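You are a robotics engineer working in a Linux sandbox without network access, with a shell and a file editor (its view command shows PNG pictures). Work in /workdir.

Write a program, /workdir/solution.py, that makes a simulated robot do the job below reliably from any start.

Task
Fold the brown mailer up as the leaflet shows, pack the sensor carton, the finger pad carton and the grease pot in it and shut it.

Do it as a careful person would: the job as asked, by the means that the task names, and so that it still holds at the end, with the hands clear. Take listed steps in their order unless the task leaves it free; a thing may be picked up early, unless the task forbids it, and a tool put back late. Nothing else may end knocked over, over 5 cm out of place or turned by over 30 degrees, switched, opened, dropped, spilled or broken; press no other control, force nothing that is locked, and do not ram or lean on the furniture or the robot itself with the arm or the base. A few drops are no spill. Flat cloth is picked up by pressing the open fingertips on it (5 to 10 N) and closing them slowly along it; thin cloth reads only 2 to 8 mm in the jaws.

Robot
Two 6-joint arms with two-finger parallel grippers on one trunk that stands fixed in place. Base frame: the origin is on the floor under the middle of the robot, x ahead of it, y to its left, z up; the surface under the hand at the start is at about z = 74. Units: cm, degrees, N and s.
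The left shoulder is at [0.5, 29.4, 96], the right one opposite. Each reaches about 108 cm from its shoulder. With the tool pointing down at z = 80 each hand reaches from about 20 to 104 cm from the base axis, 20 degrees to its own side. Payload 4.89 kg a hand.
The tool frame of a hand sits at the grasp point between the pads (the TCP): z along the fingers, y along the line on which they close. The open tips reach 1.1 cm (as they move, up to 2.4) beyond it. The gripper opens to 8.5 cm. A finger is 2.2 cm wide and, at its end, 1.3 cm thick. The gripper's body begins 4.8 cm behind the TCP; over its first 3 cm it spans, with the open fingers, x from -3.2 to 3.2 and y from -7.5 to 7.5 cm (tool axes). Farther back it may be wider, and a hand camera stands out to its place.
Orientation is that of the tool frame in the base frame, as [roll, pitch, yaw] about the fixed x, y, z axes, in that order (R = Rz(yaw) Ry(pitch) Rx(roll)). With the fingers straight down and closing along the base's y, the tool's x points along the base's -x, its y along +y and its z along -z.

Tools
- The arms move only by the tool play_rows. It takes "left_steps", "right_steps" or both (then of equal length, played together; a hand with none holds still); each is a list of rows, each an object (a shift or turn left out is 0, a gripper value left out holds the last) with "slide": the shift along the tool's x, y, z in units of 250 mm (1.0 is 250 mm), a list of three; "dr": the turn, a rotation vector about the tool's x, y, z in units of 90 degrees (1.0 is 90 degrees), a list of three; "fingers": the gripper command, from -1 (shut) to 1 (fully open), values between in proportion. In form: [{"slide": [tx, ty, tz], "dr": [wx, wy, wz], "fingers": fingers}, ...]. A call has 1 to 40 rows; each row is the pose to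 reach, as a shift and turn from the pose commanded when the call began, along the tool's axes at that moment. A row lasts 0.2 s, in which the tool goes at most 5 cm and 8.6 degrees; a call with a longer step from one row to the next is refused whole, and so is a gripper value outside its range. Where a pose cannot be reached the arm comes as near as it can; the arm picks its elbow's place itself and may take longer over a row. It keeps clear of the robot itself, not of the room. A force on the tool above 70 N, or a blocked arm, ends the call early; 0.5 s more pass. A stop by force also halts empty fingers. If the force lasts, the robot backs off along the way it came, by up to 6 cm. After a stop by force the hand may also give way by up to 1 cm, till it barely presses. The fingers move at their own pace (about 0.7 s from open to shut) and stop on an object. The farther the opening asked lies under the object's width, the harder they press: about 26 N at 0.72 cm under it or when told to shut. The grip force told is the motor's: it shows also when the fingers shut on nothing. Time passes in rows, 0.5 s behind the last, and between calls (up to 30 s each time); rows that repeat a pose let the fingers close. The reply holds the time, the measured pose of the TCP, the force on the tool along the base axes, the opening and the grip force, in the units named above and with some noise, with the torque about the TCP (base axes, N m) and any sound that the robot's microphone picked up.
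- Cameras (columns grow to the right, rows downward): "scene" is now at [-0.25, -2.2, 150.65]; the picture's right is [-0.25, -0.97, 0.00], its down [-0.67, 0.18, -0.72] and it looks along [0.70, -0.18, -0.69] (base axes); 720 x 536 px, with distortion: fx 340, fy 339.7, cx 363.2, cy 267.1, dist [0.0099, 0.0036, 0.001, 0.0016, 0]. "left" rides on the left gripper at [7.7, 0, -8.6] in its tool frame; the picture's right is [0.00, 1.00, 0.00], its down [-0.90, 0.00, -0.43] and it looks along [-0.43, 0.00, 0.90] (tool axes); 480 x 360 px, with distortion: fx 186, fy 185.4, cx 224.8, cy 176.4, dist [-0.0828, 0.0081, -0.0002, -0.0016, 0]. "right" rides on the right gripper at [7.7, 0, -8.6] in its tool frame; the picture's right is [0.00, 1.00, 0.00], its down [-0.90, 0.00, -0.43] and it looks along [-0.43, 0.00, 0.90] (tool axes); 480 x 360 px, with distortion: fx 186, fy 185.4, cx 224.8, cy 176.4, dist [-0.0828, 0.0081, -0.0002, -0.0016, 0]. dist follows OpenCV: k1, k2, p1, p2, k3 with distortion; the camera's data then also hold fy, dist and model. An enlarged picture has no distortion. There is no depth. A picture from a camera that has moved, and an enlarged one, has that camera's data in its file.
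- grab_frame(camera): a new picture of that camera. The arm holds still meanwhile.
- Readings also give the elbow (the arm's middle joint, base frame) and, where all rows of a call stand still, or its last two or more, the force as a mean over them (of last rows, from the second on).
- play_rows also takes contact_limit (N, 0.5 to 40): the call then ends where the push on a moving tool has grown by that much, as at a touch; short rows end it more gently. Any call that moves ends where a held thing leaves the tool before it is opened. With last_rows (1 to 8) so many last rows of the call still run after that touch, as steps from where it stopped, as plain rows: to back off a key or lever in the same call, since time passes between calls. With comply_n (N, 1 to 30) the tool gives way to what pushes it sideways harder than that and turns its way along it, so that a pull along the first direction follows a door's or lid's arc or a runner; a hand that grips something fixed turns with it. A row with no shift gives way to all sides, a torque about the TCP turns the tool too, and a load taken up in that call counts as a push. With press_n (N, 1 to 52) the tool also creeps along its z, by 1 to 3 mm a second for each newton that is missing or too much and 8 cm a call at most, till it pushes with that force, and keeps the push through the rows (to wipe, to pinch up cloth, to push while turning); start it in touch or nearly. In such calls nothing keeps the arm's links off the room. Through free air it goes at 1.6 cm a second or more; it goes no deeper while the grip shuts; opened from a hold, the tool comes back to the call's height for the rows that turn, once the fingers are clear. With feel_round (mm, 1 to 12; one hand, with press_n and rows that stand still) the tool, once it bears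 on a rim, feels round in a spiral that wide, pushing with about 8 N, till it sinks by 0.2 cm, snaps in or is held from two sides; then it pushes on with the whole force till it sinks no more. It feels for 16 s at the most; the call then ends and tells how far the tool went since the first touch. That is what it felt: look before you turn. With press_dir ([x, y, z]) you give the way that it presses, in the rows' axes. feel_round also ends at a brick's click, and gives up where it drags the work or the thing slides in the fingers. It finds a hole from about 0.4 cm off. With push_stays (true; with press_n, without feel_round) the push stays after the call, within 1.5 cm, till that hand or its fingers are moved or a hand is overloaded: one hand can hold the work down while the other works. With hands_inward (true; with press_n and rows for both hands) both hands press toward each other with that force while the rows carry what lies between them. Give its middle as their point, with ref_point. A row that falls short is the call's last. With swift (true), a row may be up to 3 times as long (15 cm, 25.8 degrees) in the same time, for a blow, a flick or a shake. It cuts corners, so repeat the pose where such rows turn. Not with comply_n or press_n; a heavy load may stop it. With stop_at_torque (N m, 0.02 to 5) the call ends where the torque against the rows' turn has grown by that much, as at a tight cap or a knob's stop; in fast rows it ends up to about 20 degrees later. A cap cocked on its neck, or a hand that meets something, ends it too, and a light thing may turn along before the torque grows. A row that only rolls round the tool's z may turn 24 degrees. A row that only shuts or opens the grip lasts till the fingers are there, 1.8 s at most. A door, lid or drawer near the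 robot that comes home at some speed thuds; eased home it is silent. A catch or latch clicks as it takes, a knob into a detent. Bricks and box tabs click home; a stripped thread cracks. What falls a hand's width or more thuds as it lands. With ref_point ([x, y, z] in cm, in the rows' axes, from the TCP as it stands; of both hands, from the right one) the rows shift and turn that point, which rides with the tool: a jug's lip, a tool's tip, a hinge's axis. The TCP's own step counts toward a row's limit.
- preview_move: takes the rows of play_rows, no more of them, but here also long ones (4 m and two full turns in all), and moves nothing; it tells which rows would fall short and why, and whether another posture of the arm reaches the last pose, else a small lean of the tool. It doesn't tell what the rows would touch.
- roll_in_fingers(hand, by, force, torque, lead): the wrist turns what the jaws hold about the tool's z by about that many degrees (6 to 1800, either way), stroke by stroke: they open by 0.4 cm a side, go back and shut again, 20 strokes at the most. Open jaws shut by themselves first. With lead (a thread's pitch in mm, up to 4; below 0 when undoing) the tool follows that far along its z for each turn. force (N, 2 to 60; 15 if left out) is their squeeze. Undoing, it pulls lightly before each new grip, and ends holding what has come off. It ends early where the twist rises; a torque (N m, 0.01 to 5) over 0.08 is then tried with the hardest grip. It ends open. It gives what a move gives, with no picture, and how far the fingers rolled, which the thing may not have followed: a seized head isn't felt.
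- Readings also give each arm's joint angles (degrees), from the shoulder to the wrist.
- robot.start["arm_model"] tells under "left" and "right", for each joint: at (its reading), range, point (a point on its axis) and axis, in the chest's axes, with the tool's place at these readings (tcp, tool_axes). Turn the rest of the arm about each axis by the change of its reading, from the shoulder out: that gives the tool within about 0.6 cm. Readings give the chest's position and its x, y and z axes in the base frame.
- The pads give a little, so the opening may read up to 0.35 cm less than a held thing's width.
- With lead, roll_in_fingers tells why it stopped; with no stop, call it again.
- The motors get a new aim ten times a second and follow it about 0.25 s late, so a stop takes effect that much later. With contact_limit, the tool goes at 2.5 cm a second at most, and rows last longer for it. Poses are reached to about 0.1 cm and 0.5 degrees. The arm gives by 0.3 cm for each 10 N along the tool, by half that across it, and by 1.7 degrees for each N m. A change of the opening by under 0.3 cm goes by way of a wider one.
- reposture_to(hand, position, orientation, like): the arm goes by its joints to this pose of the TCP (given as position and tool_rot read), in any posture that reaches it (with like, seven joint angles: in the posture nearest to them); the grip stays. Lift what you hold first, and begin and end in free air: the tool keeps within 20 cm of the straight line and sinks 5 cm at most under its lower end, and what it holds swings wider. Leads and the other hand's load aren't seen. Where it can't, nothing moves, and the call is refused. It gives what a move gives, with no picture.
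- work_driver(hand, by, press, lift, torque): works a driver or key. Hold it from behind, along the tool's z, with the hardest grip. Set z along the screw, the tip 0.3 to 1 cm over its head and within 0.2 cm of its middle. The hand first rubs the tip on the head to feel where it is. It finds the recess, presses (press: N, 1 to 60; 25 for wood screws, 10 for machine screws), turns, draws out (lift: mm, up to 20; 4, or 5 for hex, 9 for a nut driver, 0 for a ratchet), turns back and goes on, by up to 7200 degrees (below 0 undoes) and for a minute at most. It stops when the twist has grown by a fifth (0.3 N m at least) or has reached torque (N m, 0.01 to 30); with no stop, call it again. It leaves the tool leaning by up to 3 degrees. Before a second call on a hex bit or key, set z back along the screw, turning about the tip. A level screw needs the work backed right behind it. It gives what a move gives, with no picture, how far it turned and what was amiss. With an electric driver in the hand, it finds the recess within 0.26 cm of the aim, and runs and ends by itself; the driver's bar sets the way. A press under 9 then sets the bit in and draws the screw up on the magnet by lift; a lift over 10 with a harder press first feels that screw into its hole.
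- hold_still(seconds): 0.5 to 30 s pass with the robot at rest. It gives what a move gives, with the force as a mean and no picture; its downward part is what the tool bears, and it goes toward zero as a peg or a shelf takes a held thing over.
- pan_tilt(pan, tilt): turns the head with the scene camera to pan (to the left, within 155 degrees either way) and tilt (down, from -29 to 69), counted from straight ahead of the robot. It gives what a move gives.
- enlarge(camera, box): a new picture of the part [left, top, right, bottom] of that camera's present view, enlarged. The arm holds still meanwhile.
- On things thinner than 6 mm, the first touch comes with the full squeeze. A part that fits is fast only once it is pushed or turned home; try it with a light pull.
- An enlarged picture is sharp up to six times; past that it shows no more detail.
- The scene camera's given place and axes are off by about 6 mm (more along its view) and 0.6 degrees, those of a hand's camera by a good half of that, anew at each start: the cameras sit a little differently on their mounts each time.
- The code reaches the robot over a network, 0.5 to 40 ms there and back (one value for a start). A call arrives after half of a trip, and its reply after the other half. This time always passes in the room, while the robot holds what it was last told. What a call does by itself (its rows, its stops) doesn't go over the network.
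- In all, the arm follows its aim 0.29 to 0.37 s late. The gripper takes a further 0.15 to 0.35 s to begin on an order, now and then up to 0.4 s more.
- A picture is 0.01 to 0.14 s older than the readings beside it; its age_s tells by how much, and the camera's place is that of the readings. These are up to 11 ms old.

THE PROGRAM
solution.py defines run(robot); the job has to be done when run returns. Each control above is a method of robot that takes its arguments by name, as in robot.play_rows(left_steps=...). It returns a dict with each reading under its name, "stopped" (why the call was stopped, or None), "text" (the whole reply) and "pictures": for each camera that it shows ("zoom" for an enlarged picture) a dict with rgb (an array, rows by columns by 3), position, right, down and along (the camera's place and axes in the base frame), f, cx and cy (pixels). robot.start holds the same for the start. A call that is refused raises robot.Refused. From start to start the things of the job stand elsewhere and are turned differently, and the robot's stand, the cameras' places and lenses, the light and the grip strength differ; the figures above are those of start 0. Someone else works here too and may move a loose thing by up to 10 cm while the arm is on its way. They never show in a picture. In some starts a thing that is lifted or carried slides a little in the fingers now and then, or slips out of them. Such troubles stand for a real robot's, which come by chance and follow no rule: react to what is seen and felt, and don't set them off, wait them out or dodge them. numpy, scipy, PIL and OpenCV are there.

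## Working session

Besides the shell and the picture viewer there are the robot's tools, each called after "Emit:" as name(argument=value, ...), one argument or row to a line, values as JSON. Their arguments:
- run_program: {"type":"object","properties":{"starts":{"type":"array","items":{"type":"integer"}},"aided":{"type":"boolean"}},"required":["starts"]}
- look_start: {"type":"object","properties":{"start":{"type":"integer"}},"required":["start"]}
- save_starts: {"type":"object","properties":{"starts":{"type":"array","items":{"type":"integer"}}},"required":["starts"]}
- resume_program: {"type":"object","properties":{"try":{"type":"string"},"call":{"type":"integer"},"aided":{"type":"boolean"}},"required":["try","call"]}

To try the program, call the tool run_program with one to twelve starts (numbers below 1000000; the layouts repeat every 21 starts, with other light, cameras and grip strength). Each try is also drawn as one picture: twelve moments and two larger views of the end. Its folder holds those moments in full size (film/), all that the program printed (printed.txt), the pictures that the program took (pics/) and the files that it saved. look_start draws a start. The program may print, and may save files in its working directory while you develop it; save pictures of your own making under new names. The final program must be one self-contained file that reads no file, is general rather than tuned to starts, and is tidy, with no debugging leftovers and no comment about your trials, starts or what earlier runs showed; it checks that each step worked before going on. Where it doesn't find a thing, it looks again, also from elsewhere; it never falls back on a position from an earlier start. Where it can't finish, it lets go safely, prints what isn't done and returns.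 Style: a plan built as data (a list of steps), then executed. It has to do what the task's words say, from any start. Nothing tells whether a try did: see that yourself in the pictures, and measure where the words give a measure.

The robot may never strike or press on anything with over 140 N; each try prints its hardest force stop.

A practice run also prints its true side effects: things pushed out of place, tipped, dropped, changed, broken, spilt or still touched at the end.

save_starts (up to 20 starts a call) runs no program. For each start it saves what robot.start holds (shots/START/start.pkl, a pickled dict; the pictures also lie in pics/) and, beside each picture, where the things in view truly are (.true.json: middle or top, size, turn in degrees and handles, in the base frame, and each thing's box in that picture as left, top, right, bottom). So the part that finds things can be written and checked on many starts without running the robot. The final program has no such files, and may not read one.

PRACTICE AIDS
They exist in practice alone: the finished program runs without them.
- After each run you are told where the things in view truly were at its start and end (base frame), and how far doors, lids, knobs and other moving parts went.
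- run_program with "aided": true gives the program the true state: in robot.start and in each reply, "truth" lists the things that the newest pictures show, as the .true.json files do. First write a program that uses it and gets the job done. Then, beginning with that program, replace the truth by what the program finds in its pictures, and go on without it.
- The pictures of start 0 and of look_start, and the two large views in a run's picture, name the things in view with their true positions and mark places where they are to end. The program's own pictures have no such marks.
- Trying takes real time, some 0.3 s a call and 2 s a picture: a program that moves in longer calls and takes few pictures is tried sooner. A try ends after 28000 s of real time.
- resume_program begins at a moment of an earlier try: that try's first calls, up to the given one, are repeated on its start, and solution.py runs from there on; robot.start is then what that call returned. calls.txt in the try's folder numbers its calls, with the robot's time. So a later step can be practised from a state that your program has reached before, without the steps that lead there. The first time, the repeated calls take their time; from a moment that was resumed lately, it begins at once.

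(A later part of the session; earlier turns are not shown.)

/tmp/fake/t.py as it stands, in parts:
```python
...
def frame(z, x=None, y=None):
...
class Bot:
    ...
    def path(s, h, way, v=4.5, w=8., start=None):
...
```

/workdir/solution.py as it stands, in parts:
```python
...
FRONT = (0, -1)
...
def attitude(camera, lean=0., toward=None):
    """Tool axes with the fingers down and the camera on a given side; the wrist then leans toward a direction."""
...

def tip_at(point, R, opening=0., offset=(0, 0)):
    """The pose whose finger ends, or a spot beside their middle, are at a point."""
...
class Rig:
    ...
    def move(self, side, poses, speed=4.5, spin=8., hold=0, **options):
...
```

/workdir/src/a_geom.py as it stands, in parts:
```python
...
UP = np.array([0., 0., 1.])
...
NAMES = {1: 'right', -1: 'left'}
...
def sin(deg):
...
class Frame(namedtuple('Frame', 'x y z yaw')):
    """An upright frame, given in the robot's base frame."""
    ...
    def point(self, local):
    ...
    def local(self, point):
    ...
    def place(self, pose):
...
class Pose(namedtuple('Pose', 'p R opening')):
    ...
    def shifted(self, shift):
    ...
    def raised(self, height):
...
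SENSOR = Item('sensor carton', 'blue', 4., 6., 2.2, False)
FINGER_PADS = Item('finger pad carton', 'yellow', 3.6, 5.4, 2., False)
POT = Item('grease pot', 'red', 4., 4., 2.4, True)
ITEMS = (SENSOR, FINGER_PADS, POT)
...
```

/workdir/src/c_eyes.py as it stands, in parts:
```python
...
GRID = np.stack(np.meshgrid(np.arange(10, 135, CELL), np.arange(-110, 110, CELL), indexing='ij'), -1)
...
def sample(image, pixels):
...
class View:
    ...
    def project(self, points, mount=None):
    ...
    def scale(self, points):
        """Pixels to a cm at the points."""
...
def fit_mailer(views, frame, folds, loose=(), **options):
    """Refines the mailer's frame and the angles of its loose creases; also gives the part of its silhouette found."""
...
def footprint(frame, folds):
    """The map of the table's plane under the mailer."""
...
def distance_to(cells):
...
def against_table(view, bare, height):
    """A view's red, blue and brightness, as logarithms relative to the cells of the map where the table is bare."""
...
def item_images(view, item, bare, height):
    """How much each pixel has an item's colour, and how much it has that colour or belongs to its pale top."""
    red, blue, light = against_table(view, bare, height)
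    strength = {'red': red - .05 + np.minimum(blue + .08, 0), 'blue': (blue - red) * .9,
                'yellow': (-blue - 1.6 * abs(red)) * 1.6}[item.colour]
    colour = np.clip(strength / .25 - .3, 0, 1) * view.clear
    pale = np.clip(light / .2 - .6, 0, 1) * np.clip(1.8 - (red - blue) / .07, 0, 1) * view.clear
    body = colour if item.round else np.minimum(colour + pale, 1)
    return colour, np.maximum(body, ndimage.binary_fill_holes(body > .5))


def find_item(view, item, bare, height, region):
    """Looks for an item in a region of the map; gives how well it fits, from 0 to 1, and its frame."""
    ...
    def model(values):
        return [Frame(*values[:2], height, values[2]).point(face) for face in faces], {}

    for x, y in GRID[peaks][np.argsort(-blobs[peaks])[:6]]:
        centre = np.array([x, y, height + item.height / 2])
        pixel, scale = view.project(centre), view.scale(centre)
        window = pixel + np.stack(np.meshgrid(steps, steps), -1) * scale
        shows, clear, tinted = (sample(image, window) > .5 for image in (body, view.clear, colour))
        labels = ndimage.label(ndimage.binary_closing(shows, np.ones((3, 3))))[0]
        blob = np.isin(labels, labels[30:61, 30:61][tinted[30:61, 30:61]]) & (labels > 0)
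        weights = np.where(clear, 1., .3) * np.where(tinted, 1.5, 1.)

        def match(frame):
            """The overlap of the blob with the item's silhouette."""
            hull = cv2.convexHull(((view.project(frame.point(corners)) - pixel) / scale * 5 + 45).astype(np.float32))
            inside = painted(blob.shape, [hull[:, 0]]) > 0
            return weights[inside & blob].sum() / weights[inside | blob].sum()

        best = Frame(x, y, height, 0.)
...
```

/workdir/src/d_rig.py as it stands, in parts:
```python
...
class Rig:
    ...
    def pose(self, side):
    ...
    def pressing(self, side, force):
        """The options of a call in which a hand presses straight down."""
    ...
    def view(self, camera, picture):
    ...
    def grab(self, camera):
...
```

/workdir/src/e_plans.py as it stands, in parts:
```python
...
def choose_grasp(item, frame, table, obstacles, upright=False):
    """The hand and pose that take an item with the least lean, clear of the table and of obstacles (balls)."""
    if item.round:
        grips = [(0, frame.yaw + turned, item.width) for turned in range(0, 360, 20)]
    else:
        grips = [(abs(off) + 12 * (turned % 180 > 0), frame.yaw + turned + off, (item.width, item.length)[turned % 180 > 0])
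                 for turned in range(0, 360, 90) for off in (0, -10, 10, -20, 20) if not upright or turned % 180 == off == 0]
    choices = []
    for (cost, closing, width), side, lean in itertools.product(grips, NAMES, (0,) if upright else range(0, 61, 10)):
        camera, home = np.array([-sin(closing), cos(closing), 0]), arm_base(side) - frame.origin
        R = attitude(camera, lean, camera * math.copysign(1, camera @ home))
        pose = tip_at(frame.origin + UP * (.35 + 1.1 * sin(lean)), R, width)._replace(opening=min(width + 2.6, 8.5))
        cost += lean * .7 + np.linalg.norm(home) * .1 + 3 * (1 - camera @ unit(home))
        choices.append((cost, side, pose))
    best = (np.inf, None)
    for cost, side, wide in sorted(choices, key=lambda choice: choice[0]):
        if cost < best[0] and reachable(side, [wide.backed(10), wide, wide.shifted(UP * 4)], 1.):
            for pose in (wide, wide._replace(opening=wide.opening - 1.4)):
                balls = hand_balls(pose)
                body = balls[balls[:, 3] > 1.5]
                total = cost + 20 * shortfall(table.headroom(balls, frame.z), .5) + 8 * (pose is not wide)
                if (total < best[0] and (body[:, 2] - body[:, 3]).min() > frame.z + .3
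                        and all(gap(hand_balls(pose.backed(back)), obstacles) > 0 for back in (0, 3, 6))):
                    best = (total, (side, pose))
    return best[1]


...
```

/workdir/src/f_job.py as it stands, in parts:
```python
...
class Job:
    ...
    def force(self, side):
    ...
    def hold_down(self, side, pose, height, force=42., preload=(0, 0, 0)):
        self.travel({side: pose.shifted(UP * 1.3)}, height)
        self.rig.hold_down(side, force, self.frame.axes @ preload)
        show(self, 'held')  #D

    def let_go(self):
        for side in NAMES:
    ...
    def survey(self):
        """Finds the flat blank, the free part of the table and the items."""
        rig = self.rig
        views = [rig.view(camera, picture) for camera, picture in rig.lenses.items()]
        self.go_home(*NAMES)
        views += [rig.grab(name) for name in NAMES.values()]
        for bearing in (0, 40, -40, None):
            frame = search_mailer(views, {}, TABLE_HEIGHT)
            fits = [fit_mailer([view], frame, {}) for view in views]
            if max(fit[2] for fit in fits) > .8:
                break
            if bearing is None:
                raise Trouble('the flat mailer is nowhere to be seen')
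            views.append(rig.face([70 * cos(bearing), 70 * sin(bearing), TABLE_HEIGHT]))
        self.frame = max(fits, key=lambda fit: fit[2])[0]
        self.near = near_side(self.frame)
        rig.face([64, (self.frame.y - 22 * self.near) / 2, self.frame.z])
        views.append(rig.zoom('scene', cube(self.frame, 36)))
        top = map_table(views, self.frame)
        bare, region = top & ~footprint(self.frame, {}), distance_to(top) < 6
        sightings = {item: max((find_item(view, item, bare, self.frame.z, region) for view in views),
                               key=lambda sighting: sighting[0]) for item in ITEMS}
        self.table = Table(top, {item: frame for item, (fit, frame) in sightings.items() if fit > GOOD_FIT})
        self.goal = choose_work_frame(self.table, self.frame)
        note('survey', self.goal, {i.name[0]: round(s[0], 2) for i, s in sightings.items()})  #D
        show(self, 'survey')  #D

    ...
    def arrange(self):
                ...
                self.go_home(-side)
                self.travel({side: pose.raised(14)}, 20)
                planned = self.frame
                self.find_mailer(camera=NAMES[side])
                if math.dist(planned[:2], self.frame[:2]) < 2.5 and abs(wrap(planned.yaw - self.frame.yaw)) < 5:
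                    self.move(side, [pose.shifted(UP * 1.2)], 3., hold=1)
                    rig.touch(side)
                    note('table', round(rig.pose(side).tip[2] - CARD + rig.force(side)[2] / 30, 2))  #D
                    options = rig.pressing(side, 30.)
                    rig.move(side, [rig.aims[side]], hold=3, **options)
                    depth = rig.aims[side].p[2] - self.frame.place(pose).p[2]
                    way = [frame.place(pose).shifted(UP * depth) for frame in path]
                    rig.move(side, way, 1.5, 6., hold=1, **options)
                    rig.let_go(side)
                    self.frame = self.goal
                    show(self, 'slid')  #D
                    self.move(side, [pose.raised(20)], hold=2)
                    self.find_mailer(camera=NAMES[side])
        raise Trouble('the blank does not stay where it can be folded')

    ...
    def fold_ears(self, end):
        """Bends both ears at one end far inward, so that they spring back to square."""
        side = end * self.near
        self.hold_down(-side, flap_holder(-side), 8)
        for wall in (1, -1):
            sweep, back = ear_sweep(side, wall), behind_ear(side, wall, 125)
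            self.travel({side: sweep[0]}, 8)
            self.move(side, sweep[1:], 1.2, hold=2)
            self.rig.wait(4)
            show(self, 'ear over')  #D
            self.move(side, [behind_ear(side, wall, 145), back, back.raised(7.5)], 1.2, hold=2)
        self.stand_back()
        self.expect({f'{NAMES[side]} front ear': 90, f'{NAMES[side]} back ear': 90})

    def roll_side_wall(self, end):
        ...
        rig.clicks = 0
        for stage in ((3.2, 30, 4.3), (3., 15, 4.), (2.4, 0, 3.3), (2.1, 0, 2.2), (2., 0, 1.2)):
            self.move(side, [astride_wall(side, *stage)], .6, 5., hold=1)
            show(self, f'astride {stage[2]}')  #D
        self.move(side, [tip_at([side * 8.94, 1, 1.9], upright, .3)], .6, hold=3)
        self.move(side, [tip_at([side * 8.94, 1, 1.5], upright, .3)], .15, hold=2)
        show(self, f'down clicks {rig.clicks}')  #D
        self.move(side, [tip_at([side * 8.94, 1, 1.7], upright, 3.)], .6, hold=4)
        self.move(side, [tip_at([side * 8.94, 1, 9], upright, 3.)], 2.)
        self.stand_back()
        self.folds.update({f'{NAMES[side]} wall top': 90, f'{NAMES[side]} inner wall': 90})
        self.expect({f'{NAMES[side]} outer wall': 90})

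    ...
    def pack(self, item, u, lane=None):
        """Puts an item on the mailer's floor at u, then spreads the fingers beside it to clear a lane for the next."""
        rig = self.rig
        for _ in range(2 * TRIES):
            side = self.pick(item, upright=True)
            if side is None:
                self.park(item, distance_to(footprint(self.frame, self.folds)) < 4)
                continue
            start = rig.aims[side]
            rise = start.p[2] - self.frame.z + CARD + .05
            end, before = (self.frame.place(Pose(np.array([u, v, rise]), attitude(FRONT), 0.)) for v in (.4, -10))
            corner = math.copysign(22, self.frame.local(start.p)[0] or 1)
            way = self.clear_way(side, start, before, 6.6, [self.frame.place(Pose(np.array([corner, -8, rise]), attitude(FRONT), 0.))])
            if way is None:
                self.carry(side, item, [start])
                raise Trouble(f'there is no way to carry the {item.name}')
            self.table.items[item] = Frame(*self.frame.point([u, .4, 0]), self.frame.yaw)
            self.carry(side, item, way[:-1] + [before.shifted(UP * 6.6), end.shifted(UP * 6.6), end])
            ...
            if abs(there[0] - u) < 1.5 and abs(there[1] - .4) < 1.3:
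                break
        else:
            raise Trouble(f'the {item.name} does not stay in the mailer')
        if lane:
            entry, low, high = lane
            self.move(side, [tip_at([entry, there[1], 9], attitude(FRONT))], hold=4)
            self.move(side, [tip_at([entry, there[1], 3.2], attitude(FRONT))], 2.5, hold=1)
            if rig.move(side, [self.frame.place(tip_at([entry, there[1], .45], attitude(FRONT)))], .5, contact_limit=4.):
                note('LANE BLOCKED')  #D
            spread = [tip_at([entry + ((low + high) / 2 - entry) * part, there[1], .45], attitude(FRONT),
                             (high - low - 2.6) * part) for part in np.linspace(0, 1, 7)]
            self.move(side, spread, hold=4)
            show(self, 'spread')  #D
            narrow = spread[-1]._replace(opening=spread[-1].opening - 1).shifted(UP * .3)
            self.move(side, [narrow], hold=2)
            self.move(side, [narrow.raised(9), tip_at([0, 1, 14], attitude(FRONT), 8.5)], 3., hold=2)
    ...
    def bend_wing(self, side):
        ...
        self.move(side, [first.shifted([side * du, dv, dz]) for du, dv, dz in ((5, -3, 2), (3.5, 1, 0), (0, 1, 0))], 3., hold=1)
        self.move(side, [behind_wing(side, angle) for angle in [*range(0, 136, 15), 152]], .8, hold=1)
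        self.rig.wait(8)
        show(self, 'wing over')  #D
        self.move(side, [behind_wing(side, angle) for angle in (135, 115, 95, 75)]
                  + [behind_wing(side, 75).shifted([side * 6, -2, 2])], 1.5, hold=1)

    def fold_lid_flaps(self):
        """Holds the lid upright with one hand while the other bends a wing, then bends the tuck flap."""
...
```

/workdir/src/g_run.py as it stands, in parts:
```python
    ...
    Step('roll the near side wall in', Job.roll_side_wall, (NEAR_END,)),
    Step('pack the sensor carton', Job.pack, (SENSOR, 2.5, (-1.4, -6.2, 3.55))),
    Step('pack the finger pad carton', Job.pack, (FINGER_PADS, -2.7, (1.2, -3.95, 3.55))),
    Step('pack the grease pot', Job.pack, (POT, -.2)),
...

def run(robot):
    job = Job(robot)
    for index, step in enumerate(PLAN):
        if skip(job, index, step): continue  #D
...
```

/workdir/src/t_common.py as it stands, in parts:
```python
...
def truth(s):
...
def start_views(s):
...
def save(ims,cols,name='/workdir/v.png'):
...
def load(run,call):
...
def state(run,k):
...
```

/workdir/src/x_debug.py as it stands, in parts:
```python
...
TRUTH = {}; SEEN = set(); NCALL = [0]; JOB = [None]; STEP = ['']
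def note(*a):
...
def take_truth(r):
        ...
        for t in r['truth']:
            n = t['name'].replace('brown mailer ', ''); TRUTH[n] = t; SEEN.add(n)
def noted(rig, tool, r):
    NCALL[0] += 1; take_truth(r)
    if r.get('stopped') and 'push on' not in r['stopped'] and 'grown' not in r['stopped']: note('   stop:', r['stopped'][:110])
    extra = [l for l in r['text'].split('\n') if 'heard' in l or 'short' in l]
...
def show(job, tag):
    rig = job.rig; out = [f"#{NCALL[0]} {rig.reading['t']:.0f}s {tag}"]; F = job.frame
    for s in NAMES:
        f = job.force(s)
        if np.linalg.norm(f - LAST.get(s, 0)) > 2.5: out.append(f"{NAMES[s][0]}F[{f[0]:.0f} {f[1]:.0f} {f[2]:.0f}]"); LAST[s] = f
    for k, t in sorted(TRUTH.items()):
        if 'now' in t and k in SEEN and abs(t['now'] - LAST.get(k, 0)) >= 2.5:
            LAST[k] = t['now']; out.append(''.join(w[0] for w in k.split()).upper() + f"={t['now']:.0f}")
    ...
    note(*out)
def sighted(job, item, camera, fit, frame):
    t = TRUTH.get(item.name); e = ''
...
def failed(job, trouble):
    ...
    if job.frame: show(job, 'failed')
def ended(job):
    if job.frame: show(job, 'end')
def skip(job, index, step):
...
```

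Emit:
resume_program(
  try="036_start2",
  call=23,
)

```text
start 2: the program ran to its end; ended at 133 s after 39 calls; force stops 3, the hardest at 70 N; side effects: spares box right side is still touched; picture: runs/040_start2/film.png
truly, at the start (base frame, cm): brown mailer middle [55.7, 56.0, 74.1], turned -136.0 degrees; sensor carton middle [47.3, 74.8, 75.1], turned 6.0 degrees; brown mailer inside top [55.9, 55.7, 74.2], turned -136.0 degrees; finger pad carton middle [59.7, 80.1, 75.0], turned 99.0 degrees; grease pot middle [47.0, 13.1, 75.2], turned -55.0 degrees; shallow arm cover middle [0.0, 99.0, 76.3], turned -90.0 degrees
truly, at the end (base frame, cm): brown mailer middle [56.7, 55.1, 74.1], turned -139.0 degrees; sensor carton middle [47.3, 74.8, 75.1], turned 6.0 degrees; finger pad carton middle [59.7, 80.1, 75.0], turned 99.0 degrees; grease pot middle [75.7, 7.7, 75.2], turned -55.0 degrees; brown mailer right outer wall middle [47.9, 47.4, 74.1], turned to 0.2 degrees (shut 90.0, open 0.0); brown mailer right wall top middle [45.8, 45.6, 74.1], turned to 1.6 degrees (shut 90.0, open 0.0); brown mailer right inner wall middle [43.7, 43.7, 74.2], turned to -0.2 degrees (shut 90.0, open 0.0); brown mailer right front ear middle [43.5, 53.5, 74.2], turned to 1.1 degrees (shut 90.0, open 0.0); brown mailer right back ear middle [53.4, 42.2, 74.1], turned to 0.4 degrees (shut 90.0, open 0.0); brown mailer front wall middle [51.7, 60.9, 74.2], turned to 0.6 degrees (shut 90.0, open 0.0); brown mailer back wall middle [61.8, 49.3, 74.1], turned to 0.0 degrees (shut 90.0, open 0.0); brown mailer right lid wing middle [59.2, 36.8, 74.1], turned to 0.4 degrees (shut 90.0, open 0.0); brown mailer lid middle [66.8, 43.6, 74.1],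 turned to -0.0 degrees (shut 90.0, open 0.0); brown mailer left outer wall middle [65.5, 62.8, 74.2], turned to -0.0 degrees (shut 90.0, open 0.0); brown mailer left back ear middle [70.0, 56.7, 74.2], turned to 0.0 degrees (shut 90.0, open 0.0); brown mailer tuck flap middle [71.6, 38.1, 74.2], turned to 0.0 degrees (shut 90.0, open 0.0)
truly, parts that move: brown mailer right outer wall turns from 90 (shut) to 0 (open) degrees: 0 at the start, -0.1 to 0.4 on the way, 0.2 at the end; brown mailer right wall top turns from 90 (shut) to 0 (open) degrees: 0.8 at the start, 0.8 to 1.6 on the way, 1.6 at the end; brown mailer right inner wall turns from 90 (shut) to 0 (open) degrees: -0 at the start, -0.2 to -0 on the way, -0.2 at the end; brown mailer right back ear turns from 90 (shut) to 0 (open) degrees: 0.1 at the start, -0 to 0.5 on the way, 0.4 at the end; brown mailer right front ear turns from 90 (shut) to 0 (open) degrees: 0.1 at the start, 0.1 to 1.2 on the way, 1.1 at the end; brown mailer back wall turns from 90 (shut) to 0 (open) degrees: 0.1 at the start, 0 to 0.1 on the way, 0 at the end; brown mailer front wall turns from 90 (shut) to 0 (open) degrees: 0 at the start, 0 to 0.7 on the way, 0.6 at the end; brown mailer right lid wing turns from 90 (shut) to 0 (open) degrees: 0 at the start, 0 to 0.4 on the way, 0.4 at the end
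plain 25 0.8 ['f0=43', '[ 2. 16. 43.] 11.4 ', 'f0=46', '[ -2. -19.  49.] 0.9 ']
plain 25 1.5 ['f0=47', '[-1. -1.  4.] 1.6 stopped in row 4 (left hand): the force on the tool passed i', 'f0=45', '[ 2. 16. 40.] 11.5 ', 'f0=46', '[0. 0. 6.] 10.1 stopped in row 4 (left hand): the force on the tool passed i', 'f0=43', '[-1.  1.  6.] 3.3 stopped in row 7 (left hand): the force on the tool passed i', 'f0=44', '[ -1. -19.  48.] 0.6 ']
press 20 0.8 ['[ 1.  7. 18.] 11.6 ', '[-2. -7. 19.] 0.4 ']
press 30 0.5 ['[ 1. 10. 29.] 11.5 ', '[ -3. -11.  30.] 0.7 ']
press 20 1.5 ['[ 0.  7. 20.] 11.6 ', '[-2. -7. 20.] 0.4 ']
plain 15 1.5 ['f0=27', '[ 2.  8. 23.] 11.5 ', 'f0=29', '[ -1. -14.  37.] 0.6 ']
```

```bash
cd /workdir; cat > src/t5.py <<'EOF'
st,table=state('036_start10',10); ims=[]
for c,it in ((245,FINGER_PADS),(246,FINGER_PADS),(219,SENSOR),(228,SENSOR),(235,SENSOR),(10,POT)):
    v=load('036_start10',c); F=Frame(*v.d['frame'])
    bare = table.bare & (table.room > 2) & (distance_to(footprint(F, v.d['folds'])) > 2)
    r,b,l=against_table(v,bare,74); t=v.d['truth'][it.name]; T=Frame(*t['centre'][:2],74,t['yaw'])
    if c in(245,246):
        px=v.project(T.point(np.array([[.9,y,2.] for y in np.arange(-4.5,4.6,.5)])))[None]
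        for n,i in zip('rbl',(r,b,l)): print(n,' '.join(f'{x:5.2f}' for x in sample(i,px)[0]))
        px=v.project(F.point(np.array([[0,0,0.],[0,14,11],[3,-5.1,2]])))[None]; print([np.round(sample(i,px)[0],2) for i in (r,b,l)])
    p=v.project(T.origin+UP); s=v.scale(T.origin)*8; w=p+np.stack(np.meshgrid(*[np.linspace(-s,s,330)]*2),-1); ims.append(sample(v.lens['rgb'],w))
save(ims,3)
EOF
./ot t5.py
```

```text
r -0.01 -0.01 -0.01  0.00  0.01 -0.02 -0.01 -0.02 -0.03 -0.02 -0.02  0.02  0.05  0.04  0.05  0.16  0.03  0.00 -0.01
b  0.01  0.00  0.00 -0.01 -0.05  0.01 -0.01  0.02  0.03  0.03  0.01 -0.09 -0.16 -0.15 -0.17 -0.49 -0.03 -0.00 -0.00
l  0.08  0.08  0.07  0.05  0.33  0.43  0.43  0.44  0.40  0.41  0.41  0.39  0.28  0.36  0.35 -0.30 -0.30 -0.12  0.01
[array([0., 0., 0.], dtype=float32), array([0., 0., 0.], dtype=float32), array([0., 0., 0.], dtype=float32)]
r -0.00 -0.01  0.00  0.01  0.00 -0.02  0.02 -0.02 -0.03 -0.02 -0.02  0.05  0.09  0.05  0.07  0.17  0.18  0.01  0.01
b -0.00 -0.00  0.00 -0.01 -0.03  0.03 -0.08  0.03  0.03  0.03  0.01 -0.16 -0.25 -0.16 -0.23 -0.79 -0.83 -0.03 -0.01
l  0.07  0.07  0.07  0.05  0.45  0.22  0.41  0.23  0.47  0.31  0.48  0.39  0.04  0.39  0.34 -0.11 -0.36 -0.37 -0.18
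[array([0., 0., 0.], dtype=float32), array([0., 0., 0.], dtype=float32), array([0., 0., 0.], dtype=float32)]
```

View /workdir/v.png

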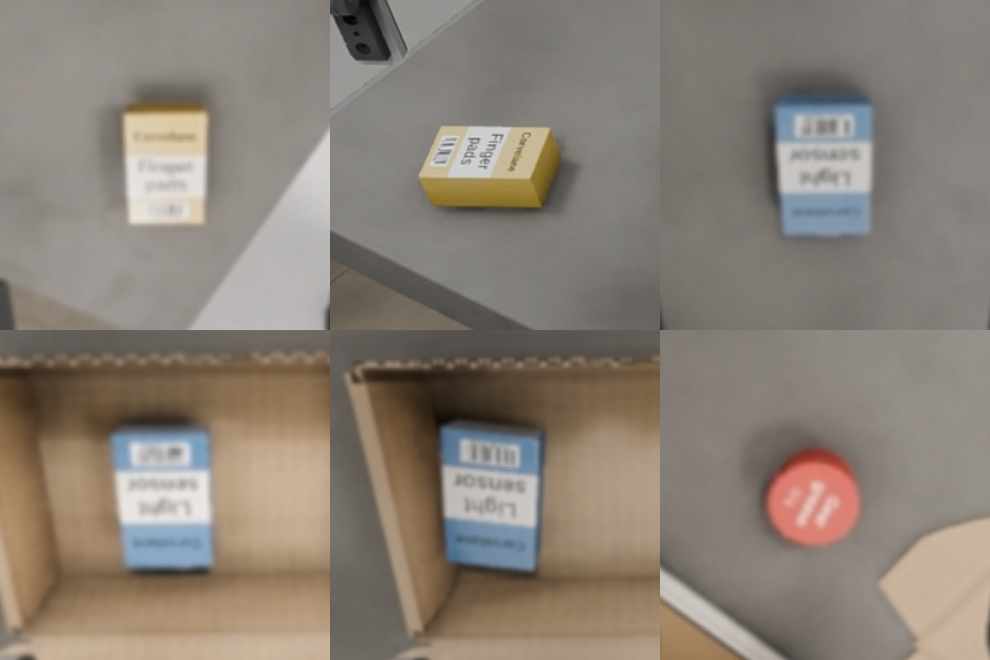

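```bash
cd /workdir; cat > src/t5.py <<'EOF'
for s in STARTS[::2]:
    T=truth(s)
    if 'brown mailer' not in T or FINGER_PADS.name not in T: continue
    m=T['brown mailer']; F=Frame(*m['centre'][:2],74,m['yaw']); t=T[FINGER_PADS.name]; Y=Frame(*t['centre'][:2],74,t['yaw'])
    beside=distance_to(footprint(F,{})); out=[]
    for v in start_views(s):
        r,b,l=against_table(v,abs(beside-4)<2,74)
        def st(P):
            px=v.project(P)[None]; ok=sample(v.clear,px)[0]>.9
            return ' '.join(f'{np.median(sample(i,px)[0][ok]):5.2f}' for i in (r,b,l)) if ok.mean()>.6 else ' '*17
        a=st(F.point(np.array([[u,w,.15] for u in (-6,-3,0,3,6) for w in (-3,0,3,13,16)])))
        ys=[st(Y.point(np.array([[u,w*k,2.] for u in (-1,0,1) for w in (1.4,1.7,2.)]))) for k in (1,)]
        if a.strip(): out.append(f'{v.camera[0]} card {a} top {ys[0]}')
    print(s,' | '.join(out))
EOF
./ot t5.py
```

```text
0 s card  0.04 -0.07  0.33 top  0.03 -0.08  0.12 | l card  0.04 -0.07  0.33 top                   | r card  0.06 -0.08  0.24 top                  
2 s card  0.07 -0.10  0.22 top                   | r card  0.07 -0.10  0.17 top                  
4 s card  0.06 -0.07  0.34 top  0.01 -0.06  0.41 | l card  0.06 -0.06  0.30 top                   | r card  0.06 -0.08  0.23 top                  
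6 s card  0.06 -0.07  0.30 top  0.00 -0.04  0.40 | l card  0.05 -0.07  0.32 top                   | r card  0.06 -0.08  0.24 top                  
8 s card  0.05 -0.06  0.33 top  0.00 -0.02  0.08 | l card  0.04 -0.06  0.34 top                  
10 s card  0.06 -0.08  0.31 top  0.02 -0.12  0.35 | l card  0.05 -0.07  0.33 top  0.05 -0.20  0.34 | r card  0.06 -0.08  0.23 top  0.02 -0.08  0.28
12 s card  0.07 -0.08  0.34 top  0.00 -0.02 -0.00 | r card  0.07 -0.09  0.28 top  0.06 -0.18  0.32
14 s card  0.07 -0.09  0.29 top                   | l card  0.07 -0.09  0.28 top -0.09  0.04  0.55 | r card  0.07 -0.10  0.27 top                  
16 s card  0.06 -0.07  0.27 top  0.05 -0.19  0.28 | l card  0.06 -0.08  0.28 top  0.06 -0.20  0.29
18 s card  0.05 -0.05  0.28 top  0.05 -0.20  0.23 | l card  0.06 -0.05  0.32 top                  
20 s card  0.06 -0.10  0.36 top  0.01 -0.04 -0.00 | l card  0.06 -0.10  0.38 top                   | r card  0.06 -0.11  0.30 top                  
23 s card  0.06 -0.09  0.28 top                   | l card  0.07 -0.10  0.28 top  0.07 -0.26  0.35 | r card  0.07 -0.10  0.20 top                  
27 s card  0.06 -0.08  0.34 top  0.03 -0.12  0.38 | l card  0.05 -0.07  0.31 top                   | r card  0.06 -0.08  0.24 top                  
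29 s card  0.07 -0.09  0.28 top                   | r card  0.08 -0.09  0.23 top                  
33 s card  0.04 -0.07  0.34 top -0.01 -0.05  0.44 | r card  0.04 -0.05  0.25 top  0.02 -0.09  0.29
38 s card  0.07 -0.10  0.35 top  0.07 -0.34  0.15 | l card  0.06 -0.10  0.32 top  0.07 -0.33  0.39 | r card  0.07 -0.11  0.30 top                  
53 s card  0.07 -0.08  0.31 top                   | l card  0.06 -0.08  0.33 top  0.03 -0.13  0.40 | r card  0.07 -0.09  0.27 top                  
56 s card  0.07 -0.09  0.28 top                   | l card  0.07 -0.10  0.27 top -0.01  0.01  0.54 | r card  0.08 -0.11  0.26 top                  
60 s card  0.05 -0.07  0.34 top  0.08 -0.38  0.31 | l card  0.01  0.00  0.35 top                   | r card  0.05 -0.08  0.23 top                  
62 s card  0.06 -0.08  0.38 top  0.05 -0.23  0.43 | l card  0.06 -0.07  0.40 top                   | r card  0.07 -0.08  0.31 top                  
74 s card  0.10 -0.15  0.20 top                   | l card  0.13 -0.15  0.19 top  0.11 -0.34  0.33 | r card  0.10 -0.14  0.21 top                  
```

```bash
cd /workdir
cat > exp <<'EOF'
#!/bin/bash
# exp RUN:STEP file.py : solution.py = library + experiment(job), state restored from that step
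cd /workdir; ./build resume=$1 >/dev/null; cat src/$2 >> solution.py; cat >> solution.py <<'E2'
def run(robot):
    robot.start.setdefault('pictures', {})
    job = Job(robot); aims = dict(job.rig.aims); skip(job, -1, None); job.rig.aims = aims
    try: experiment(job)
    except Trouble as t: failed(job, t)
E2
EOF
chmod +x exp
python3 - <<'EOF'
import re
p='/workdir/src/g_run.py'; s=open(p).read()
s=s.replace("def run(robot):\n","def run(robot):\n    robot.start.setdefault('pictures', {})  #D\n"); open(p,'w').write(s)
EOF
cat > src/e2.py <<'EOF'
def experiment(job):
    rig = job.rig; side = -1; upright = attitude(FRONT); show(job, 'start')
    job.move(side, [tip_at([side * 8.94, 1, 1.7], upright, 3.)], .6, hold=4); show(job, 'opened')
    job.move(side, [tip_at([side * 8.94, 1, 6.6], upright, 3.)], 2.)
    job.move(side, [tip_at([side * 8.2, 0, 6.2], upright, 0.)], hold=4); show(job, 'over')
    for z in (5.6, 5.4, 5.2, 5.0, 4.8):
        job.move(side, [tip_at([side * 8.2, 0, z], upright, 0.)], .3, hold=2); show(job, f'z {z} {TRUTH["left inner wall"]["now"]} {TRUTH["left wall top"]["now"]} {TRUTH["left outer wall"]["now"]}')
    job.move(side, [tip_at([side * 8.2, 0, 8], upright, 0.)], hold=2); show(job, f'off {TRUTH["left inner wall"]["now"]} {TRUTH["left wall top"]["now"]}')
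EOF
./exp 036_start10:7 e2.py 2>&1 | tail -1; sed -i 's|glob.glob(f./workdir/runs/{run}_\*.)|glob.glob(f"/workdir/runs/{run}*")|' build; grep -n glob build; ./exp 036_start10:7 e2.py; sed -n 151,155p runs/036_start10/calls.txt
```

```text
IndexError: list index out of range
3:import sys,glob,re,py_compile,pickle
5:t=''.join(open(f).read() for f in sorted(glob.glob('/workdir/src/[a-g]_*.py')))
12:        run,k=a['resume'].split(':'); d=glob.glob(f"/workdir/runs/{run}*")[0]; st=open(f'{d}/state_{k}.pkl','rb').read(); print('try',d.split('/')[-1],'call',pickle.loads(st)['ncall'])
151 388.3 s play_rows
152 390.3 s play_rows
153 391.9 s play_rows
154 393.6 s play_rows
155 395.0 s play_rows
```

Emit:
resume_program(
  try="036_start10",
  call=153,
  aided=true,
)

```text
start 10: the program ran to its end; ended at 403 s after 9 calls; force stops 0; side effects: spares box is still touched; spares box left inner is still touched; picture: runs/041_start10/film.png
truly, at the start (base frame, cm): brown mailer middle [66.2, -15.5, 74.1], turned -122.0 degrees; sensor carton middle [94.8, -1.0, 75.1], turned -81.0 degrees; brown mailer inside top [66.5, -15.7, 74.2], turned -122.0 degrees; finger pad carton middle [87.6, 19.1, 75.0], turned 163.0 degrees; grease pot middle [69.8, -39.6, 75.2], turned -21.0 degrees; brown mailer right inner wall middle [57.0, -30.2, 74.1], turned to -0.0 degrees (shut 90.0, open 0.0); brown mailer right wall top middle [58.5, -27.8, 74.1], turned to -0.0 degrees (shut 90.0, open 0.0); brown mailer right outer wall middle [60.0, -25.4, 74.1], turned to -0.0 degrees (shut 90.0, open 0.0); brown mailer right back ear middle [66.7, -28.9, 74.1], turned to 0.0 degrees (shut 90.0, open 0.0); brown mailer right front ear middle [53.9, -20.9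, 74.1], turned to -0.0 degrees (shut 90.0, open 0.0); brown mailer right lid wing middle [73.9, -32.3, 74.1], turned to 0.0 degrees (shut 90.0, open 0.0); brown mailer back wall middle [72.7, -19.6, 74.1], turned to -0.0 degrees (shut 90.0, open 0.0); brown mailer front wall middle [59.7, -11.4, 74.1], turned to 0.0 degrees (shut 90.0, open 0.0); brown mailer lid middle [79.1, -23.6, 74.1], turned to -0.0 degrees (shut 90.0, open 0.0); brown mailer left front ear middle [65.6, -2.2, 74.1], turned to -0.0 degrees (shut 90.0, open 0.0); brown mailer tuck flap middle [85.3, -27.5, 74.1], turned to -0.0 degrees (shut 90.0, open 0.0)
truly, at the end (base frame, cm): brown mailer middle [58.0, -22.6, 74.1], turned -105.0 degrees; sensor carton middle [94.8, -1.0, 75.1], turned -81.0 degrees; brown mailer inside top [58.4, -22.7, 74.2], turned -105.0 degrees; finger pad carton middle [87.6, 19.1, 75.0], turned 163.0 degrees; grease pot middle [67.0, -50.2, 75.2], turned -21.0 degrees; brown mailer left inner wall middle [60.7, -12.6, 80.2], turned to 51.5 degrees (shut 90.0, open 0.0); brown mailer right front ear middle [52.6, -30.0, 76.8], turned to 98.5 degrees (shut 90.0, open 0.0); brown mailer front wall middle [52.7, -21.2, 76.6], turned to 82.5 degrees (shut 90.0, open 0.0); brown mailer left wall top middle [61.2, -10.7, 78.4], turned to 37.9 degrees (shut 90.0, open 0.0); brown mailer left front ear middle [57.2, -13.2, 76.8], turned to 88.7 degrees (shut 90.0, open 0.0); brown mailer right outer wall middle [54.9, -33.9, 74.1], turned to 0.9 degrees (shut 90.0, open 0.0); brown mailer left outer wall middle [60.8, -12.3, 76.1], turned to 51.2 degrees (shut 90.0, open 0.0); brown mailer right back ear middle [61.3, -33.3, 77.2], turned to 72.6 degrees (shut 90.0,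 open 0.0); brown mailer left back ear middle [66.6, -14.5, 77.0], turned to 55.0 degrees (shut 90.0, open 0.0); brown mailer back wall middle [65.0, -24.5, 75.5], turned to 33.4 degrees (shut 90.0, open 0.0); brown mailer right wall top middle [54.2, -36.6, 74.2], turned to 1.2 degrees (shut 90.0, open 0.0)
truly, parts that move: brown mailer right inner wall turns from 90 (shut) to 0 (open) degrees: -0 at the start, -0.3 to 1.2 on the way, 1.1 at the end; brown mailer right wall top turns from 90 (shut) to 0 (open) degrees: -0 at the start, -0 to 2.7 on the way, 1.2 at the end; brown mailer right outer wall turns from 90 (shut) to 0 (open) degrees: -0 at the start, -0.2 to 0.9 on the way, 0.9 at the end; brown mailer right back ear turns from 90 (shut) to 0 (open) degrees: 0 at the start, 0 to 131.4 on the way, 72.6 at the end; brown mailer right front ear turns from 90 (shut) to 0 (open) degrees: -0 at the start, -67.1 to 169.8 on the way, 98.5 at the end; brown mailer right lid wing turns from 90 (shut) to 0 (open) degrees: 0 at the start, 0 to 0.1 on the way, 0.1 at the end; brown mailer back wall turns from 90 (shut) to 0 (open) degrees: -0 at the start, -0 to 85.1 on the way, 33.4 at the end; brown mailer front wall turns from 90 (shut) to 0 (open) degrees: 0 at the start, 0 to 159.7 on the way, 82.5 at the end
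```

```bash
cd /workdir; cat $(ls -d runs/* | tail -1)/log.txt
```

```text
#117 391s start rF[2 1 40] lF[0 -4 7] BW=28 FW=82 LBE=90 LFE=90 LIW=124 LOW=90 LWT=56 RBE=73 RFE=98 e[0.17 0.25 -0.3]
#118 393s opened lF[0 0 0] LIW=111
#120 396s over lF[-5 2 5] BW=34 LBE=55 LFE=87 LIW=56 LOW=43 LWT=53
#121 397s z 5.6 64.5 51.6 40.9 lF[-4 0 8] LIW=64
#122 398s z 5.4 72.5 45.2 40.8 lF[-6 -1 9] LIW=72 LWT=45
#123 400s z 5.2 80.4 39.1 40.4 LBE=52 LIW=80 LWT=39
#124 401s z 5.0 84.6 36.3 39.9 lF[-7 -1 13] LIW=85 LOW=40 LWT=36
#125 402s z 4.8 80.9 40.2 39.8 lF[-6 -2 17] LIW=81 LWT=40
#126 403s off 51.5 37.9 rF[0 -2 43] lF[-1 5 2] LBE=55 LIW=52 LOW=51
```

```bash
cd /workdir; python3 - <<'EOF'
def sub(p, *pairs):
    p='/workdir/src/'+p; s=open(p).read()
    for a,b in zip(pairs[::2],pairs[1::2]):
        assert s.count(a)==1,(s.count(a),a); s=s.replace(a,b)
    open(p,'w').write(s)
open('/workdir/sub.py','w').write('''def sub(p, *pairs):
    p='/workdir/src/'+p; s=open(p).read()
    for a,b in zip(pairs[::2],pairs[1::2]):
        assert s.count(a)==1,(s.count(a),a); s=s.replace(a,b)
    open(p,'w').write(s)
''')
sub('c_eyes.py',
"""    strength = {'red': red - .05 + np.minimum(blue + .08, 0), 'blue': (blue - red) * .9,
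                'yellow': (-blue - 1.6 * abs(red)) * 1.6}[item.colour]
""","""    bright = np.clip(light / .2 - .6, 0, 1)
    strength = {'red': red - .05 + np.minimum(blue + .08, 0), 'blue': (blue - red) * .9,
                'yellow': (-blue - 1.7 * abs(red)) * (1.6 + 2.6 * bright)}[item.colour]
""",
"pale = np.clip(light / .2 - .6, 0, 1) * np.clip(1.8 - (red - blue) / .07, 0, 1) * view.clear","pale = bright * np.clip(1.7 - (red - blue) / .06, 0, 1) * view.clear",
"""        labels = ndimage.label(ndimage.binary_closing(shows, np.ones((3, 3))))[0]
""","""        shows = ndimage.binary_closing(shows, np.ones((4, 4))) & (ndimage.distance_transform_edt(~tinted) < 17)
        labels = ndimage.label(shows)[0]
""",
"weights = np.where(clear, 1., .3) * np.where(tinted, 1.5, 1.)","weights = np.where(clear, 1., .3) * np.where(tinted, 1.5, np.where(blob, .6, 1.))")
EOF
cat > src/t6.py <<'EOF'
# item scores on all logged run views
for run in sys.argv[1:]:
  for d in sorted(glob.glob(f'/workdir/runs/{run}*')):
    run=d.split('/')[-1]
    if not os.path.exists(d+'/state_1.pkl'): continue
    st,table=state(run,1); out=[]
    for l in open(d+'/log.txt'):
        w=l.split()
        if len(w)>3 and w[1]=='sight':
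            v=load(run,int(w[0][1:])); it=[i for i in ITEMS if i.name[0]==w[2]][0]; t=v.d['truth'].get(it.name); F=Frame(*v.d['frame'])
            if not t: continue
            bare = table.bare & (table.room > 2) & (distance_to(footprint(F, v.d['folds'])) > 2)
            fit,f=find_item(v,it,bare,74,np.linalg.norm(GRID-t['centre'][:2],axis=2)<13)
            out.append(f"{w[0]}{w[2]}{w[3][0]} {w[4]}>{fit:.2f}"+(f" {math.dist(f[:2],t['centre'][:2]):.1f}" if f else ''))
    print(run,' | '.join(out))
EOF
./ot t6.py 036; cat src/t2.py
```

```text
036_start10 #7gs 0.92>0.92 1.2 | #10gr 0.95>0.96 0.5 | #200ss 0.00>0.00 | #201ss 0.50>0.00 | #204sr 0.94>0.94 0.0 | #205ss 0.95>0.94 0.1 | #208sr 0.97>0.97 0.1 | #216ss 0.95>0.95 0.1 | #219sr 0.98>0.97 0.0 | #228sr 0.96>0.96 0.2 | #235sr 0.93>0.92 0.2 | #238fs 0.57>0.55 0.1 | #239fs 0.00>0.56 0.2 | #242fl 0.72>0.85 0.2 | #245fl 0.12>0.86 0.0 | #246fs 0.75>0.95 0.2 | #249fl 0.12>0.87 0.0 | #250fs 0.76>0.95 0.2 | #253fl 0.13>0.89 0.0 | #254fs 0.76>0.93 0.2 | #257fl 0.15>0.91 0.0 | #258fs 0.76>0.95 0.2 | #261fl 0.10>0.84 0.0 | #262fs 0.76>0.96 0.2
036_start2 #7gs 0.95>0.95 0.7 | #10gl 0.96>0.96 0.1
ims=[]
for s in STARTS[:24]:
    V=start_views(s); T=truth(s); m=T['brown mailer']; F=Frame(*m['centre'][:2],74.,m['yaw'])
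    top=map_table(V,F); bare=top&~footprint(F,{})
    v=V[0]; im=sample(v.lens['rgb'],v.plane(74.)).copy(); im[top&~ndimage.binary_erosion(top)]=(255,0,0)
    y0=190 if F.y>20 else 60; ims.append(im[::-1,y0:y0+240][:,::-1])
    out=f'{s:2d}'; t0=time.time()
    for it in ITEMS:
        out+=' |'+it.name[0]
        for v in V:
            q,G=find_item(v,it,bare,74.,distance_to(top)<6); t=T.get(it.name)
            if not G: out+=' -'; continue
            d=math.hypot(G.x-t['centre'][0],G.y-t['centre'][1]) if t else -1
            out+=f" {q*100:.0f}"+(("" if it.round else f"/{wrap(G.yaw-t['yaw'],180):.0f}") if d<3 else 'X')
    print(out)
print(time.time()-t0); save(ims,8)
```

```bash
cd /workdir; ./ot t2.py | cut -c1-100; python3 - <<'EOF'
from sub import sub
sub('f_job.py',
"options = rig.pressing(side, 30.)","options = rig.pressing(side, 20.)",
"""                    rig.move(side, way, 1.5, 6., hold=1, **options)
                    rig.let_go(side)
                    self.frame = self.goal
""","""                    rig.move(side, way, 1.2, 5., hold=1, **options)
                    self.frame = min(path, key=lambda frame: np.linalg.norm(frame.point(pose.p) - rig.aims[side].p))
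                    rig.let_go(side)
""",
"""        self.move(side, [tip_at([side * 8.94, 1, 9], upright, 3.)], 2.)
""","""        self.move(side, [tip_at([side * 8.94, 1, 7], upright, 3.)], 2.)
        if not rig.clicks:
            self.move(side, [tip_at([side * 8.2, 0, 6.4], upright)], hold=4)
            show(self, 'no click')  #D
            self.move(side, [tip_at([side * 8.2, 0, 4.8], upright)], .2, hold=3)
            show(self, f'pressed clicks {rig.clicks}')  #D
""",
"""            if rig.move(side, [self.frame.place(tip_at([entry, there[1], .45], attitude(FRONT)))], .5, contact_limit=4.):""",
"""            if rig.move(side, [self.frame.place(tip_at([entry, there[1], 1.15], attitude(FRONT)))], .5, contact_limit=4.):""",
"* part, there[1], .45], attitude(FRONT),","* part, there[1], 1.15], attitude(FRONT),",
"[*range(0, 136, 15), 152]","[*range(0, 136, 15), 147]",
"""        show(self, 'held')  #D
""","""        show(self, 'held')  #D
        probe(self, side)  #D
""",
"""            show(self, 'ear over')  #D
""","""            show(self, 'ear over')  #D
            note('   F', np.round(self.force(side), 1))  #D
""",
"""back.raised(7.5)], 1.2, hold=2)
""","""back.raised(7.5)], 1.2, hold=2)
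            note('   F', np.round(self.force(side), 1))  #D
""",
"""        show(self, 'wing over')  #D
""","""        show(self, 'wing over')  #D
        note('   F', np.round(self.force(side), 1))  #D
""",
"""shifted([side * 6, -2, 2])], 1.5, hold=1)
""","""shifted([side * 6, -2, 2])], 1.5, hold=1)
        note('   F', np.round(self.force(side), 1))  #D
""",
"""        start = rig.aims[side]
            rise""" [8:],"""start = rig.aims[side]
            rise""")
sub('g_run.py',"(-1.4, -6.2, 3.55)","(-1.6, -2.9, 3.45)","(1.2, -3.95, 3.55)","(1.2, -3.85, 3.45)")
sub('e_plans.py',"UP * (.35 + 1.1 * sin(lean))","UP * ((.8 if item.round else .35) + 1.1 * sin(lean))")
sub('x_debug.py',
"""    for k, t in sorted(TRUTH.items()):
        if 'now'""","""    for s in NAMES:
        if rig.reading[NAMES[s] + '_finger_force'] > 3 and tag.startswith(('pinch', 'on lid', 'handed', 'up', 'over', 'tuck')): out.append(f"{NAMES[s][0]}o{rig.pose(s).opening:.2f}")
    for k, t in sorted(TRUTH.items()):
        if 'now'""",
"""            n = t['name'].replace('brown mailer ', ''); TRUTH[n]""","""            n = t['name'].replace('brown mailer ', '')
            if n in TRUTH and 'now' not in t and 'inside' not in n and math.dist(t['centre'], TRUTH[n]['centre']) > 1.5 and JOB[0] and min(math.dist(r.get(h + '_position', (0, 0, 0)), t['centre']) for h in ('left', 'right')) > (16 if 'mailer' in n else 4) and 'left_position' in r:
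                note(f'#{NCALL[0]} JUMP', n, TRUTH[n]['centre'], t['centre'], np.round(r['left_position']), np.round(r['right_position']))
            TRUTH[n]""",
"""def sighted(""","""def probe(job, side):
    v = job.rig.grab(NAMES[side]); f, _, s = fit_mailer([v], job.frame, job.folds, reaches=(.8, .5, .3))
    note(f'   probe {s:.2f}', np.round([*job.frame.local(f.origin)[:2], f.yaw - job.frame.yaw], 2))
def sighted(""",
"if r.get('stopped') and 'push on' not in r['stopped'] and 'grown' not in r['stopped']: note('   stop:', r['stopped'][:110])",
"if r.get('stopped') and 'changed by' not in r['stopped']: note(f'#{NCALL[0]}   stop:', r['stopped'][11:75])",
"{i.name[0]: round(s[0], 2)" [:0]+"def ended(job):","def ended(job):")
sub('f_job.py',"{i.name[0]: round(s[0], 2) for i, s in sightings.items()}","[round(float(s[0]), 2) for s in sightings.values()]")
EOF
./build
```

```text
 0 |s 74/-5 71/16 - |f 93/0 - - |g 95 95 89
 1 |s 94/2 - 46X |f 93/-3 - - |g 96 20 95
 2 |s 60X 96/2 56X |f - 49X - |g 97 94 94
 3 |s 92/2 93/1 63/-3 |f 95/2 94/1 - |g 96 95 92
 4 |s 93/1 57/-0 93/-0 |f 94/2 - - |g 95 - 97
 5 |s 95/-2 97/2 97/1 |f 92/10 - - |g 97 69 84
 6 |s 90/1 90/-2 83/4 |f 93/4 - - |g 96 - 92
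 7 |s 31X - 94/2 |f 94/8 - - |g 95 - 56
 8 |s 87/5 - 37X |f 91/2 83/5 67/-59 |g 96 95 40
 9 |s 95/0 93/-0 96/-1 |f 93/-2 90/-1 80/3 |g 97 30 94
10 |s 92/-3 54/-86 38X |f 92/1 90/1 79/-3 |g 98 93 96
11 |s 58X 91/1 - |f - 94/0 - |g 98 - 92
12 |s 89/1 97/1 33X |f 52X - 94/-0 |g 91 96 97
13 |s 93/1 93/-0 59X |f 92/-8 47/-69 - |g 96 79 95
14 |s 95/1 96/-1 94/3 |f - 91/-1 - |g 98 93 96
15 |s 53X - 94/5 |f 94/-1 - - |g 95 97 94
16 |s 96/0 - 27X |f 94/1 89/-1 - |g 95 34 51
17 |s 45X 95/1 - |f - 90/-1 - |g 97 94 93
18 |s 95/0 48/-80 46/-13 |f 88/10 - - |g 96 - 92
19 |s 95/0 93/0 97/-0 |f - 29X - |g 97 95 94
20 |s 57X 14/-21 32X |f 94/-2 - - |g 97 94 94
21 |s 34/10 80/-7 52X |f 94/-5 - - |g 93 96 97
23 |s 45X 96/0 - |f 21/36 91/-3 - |g 96 - 94
25 |s 95/3 - 93/1 |f 92/-0 - - |g 96 - 96
0.9256460666656494
1670 lines
```

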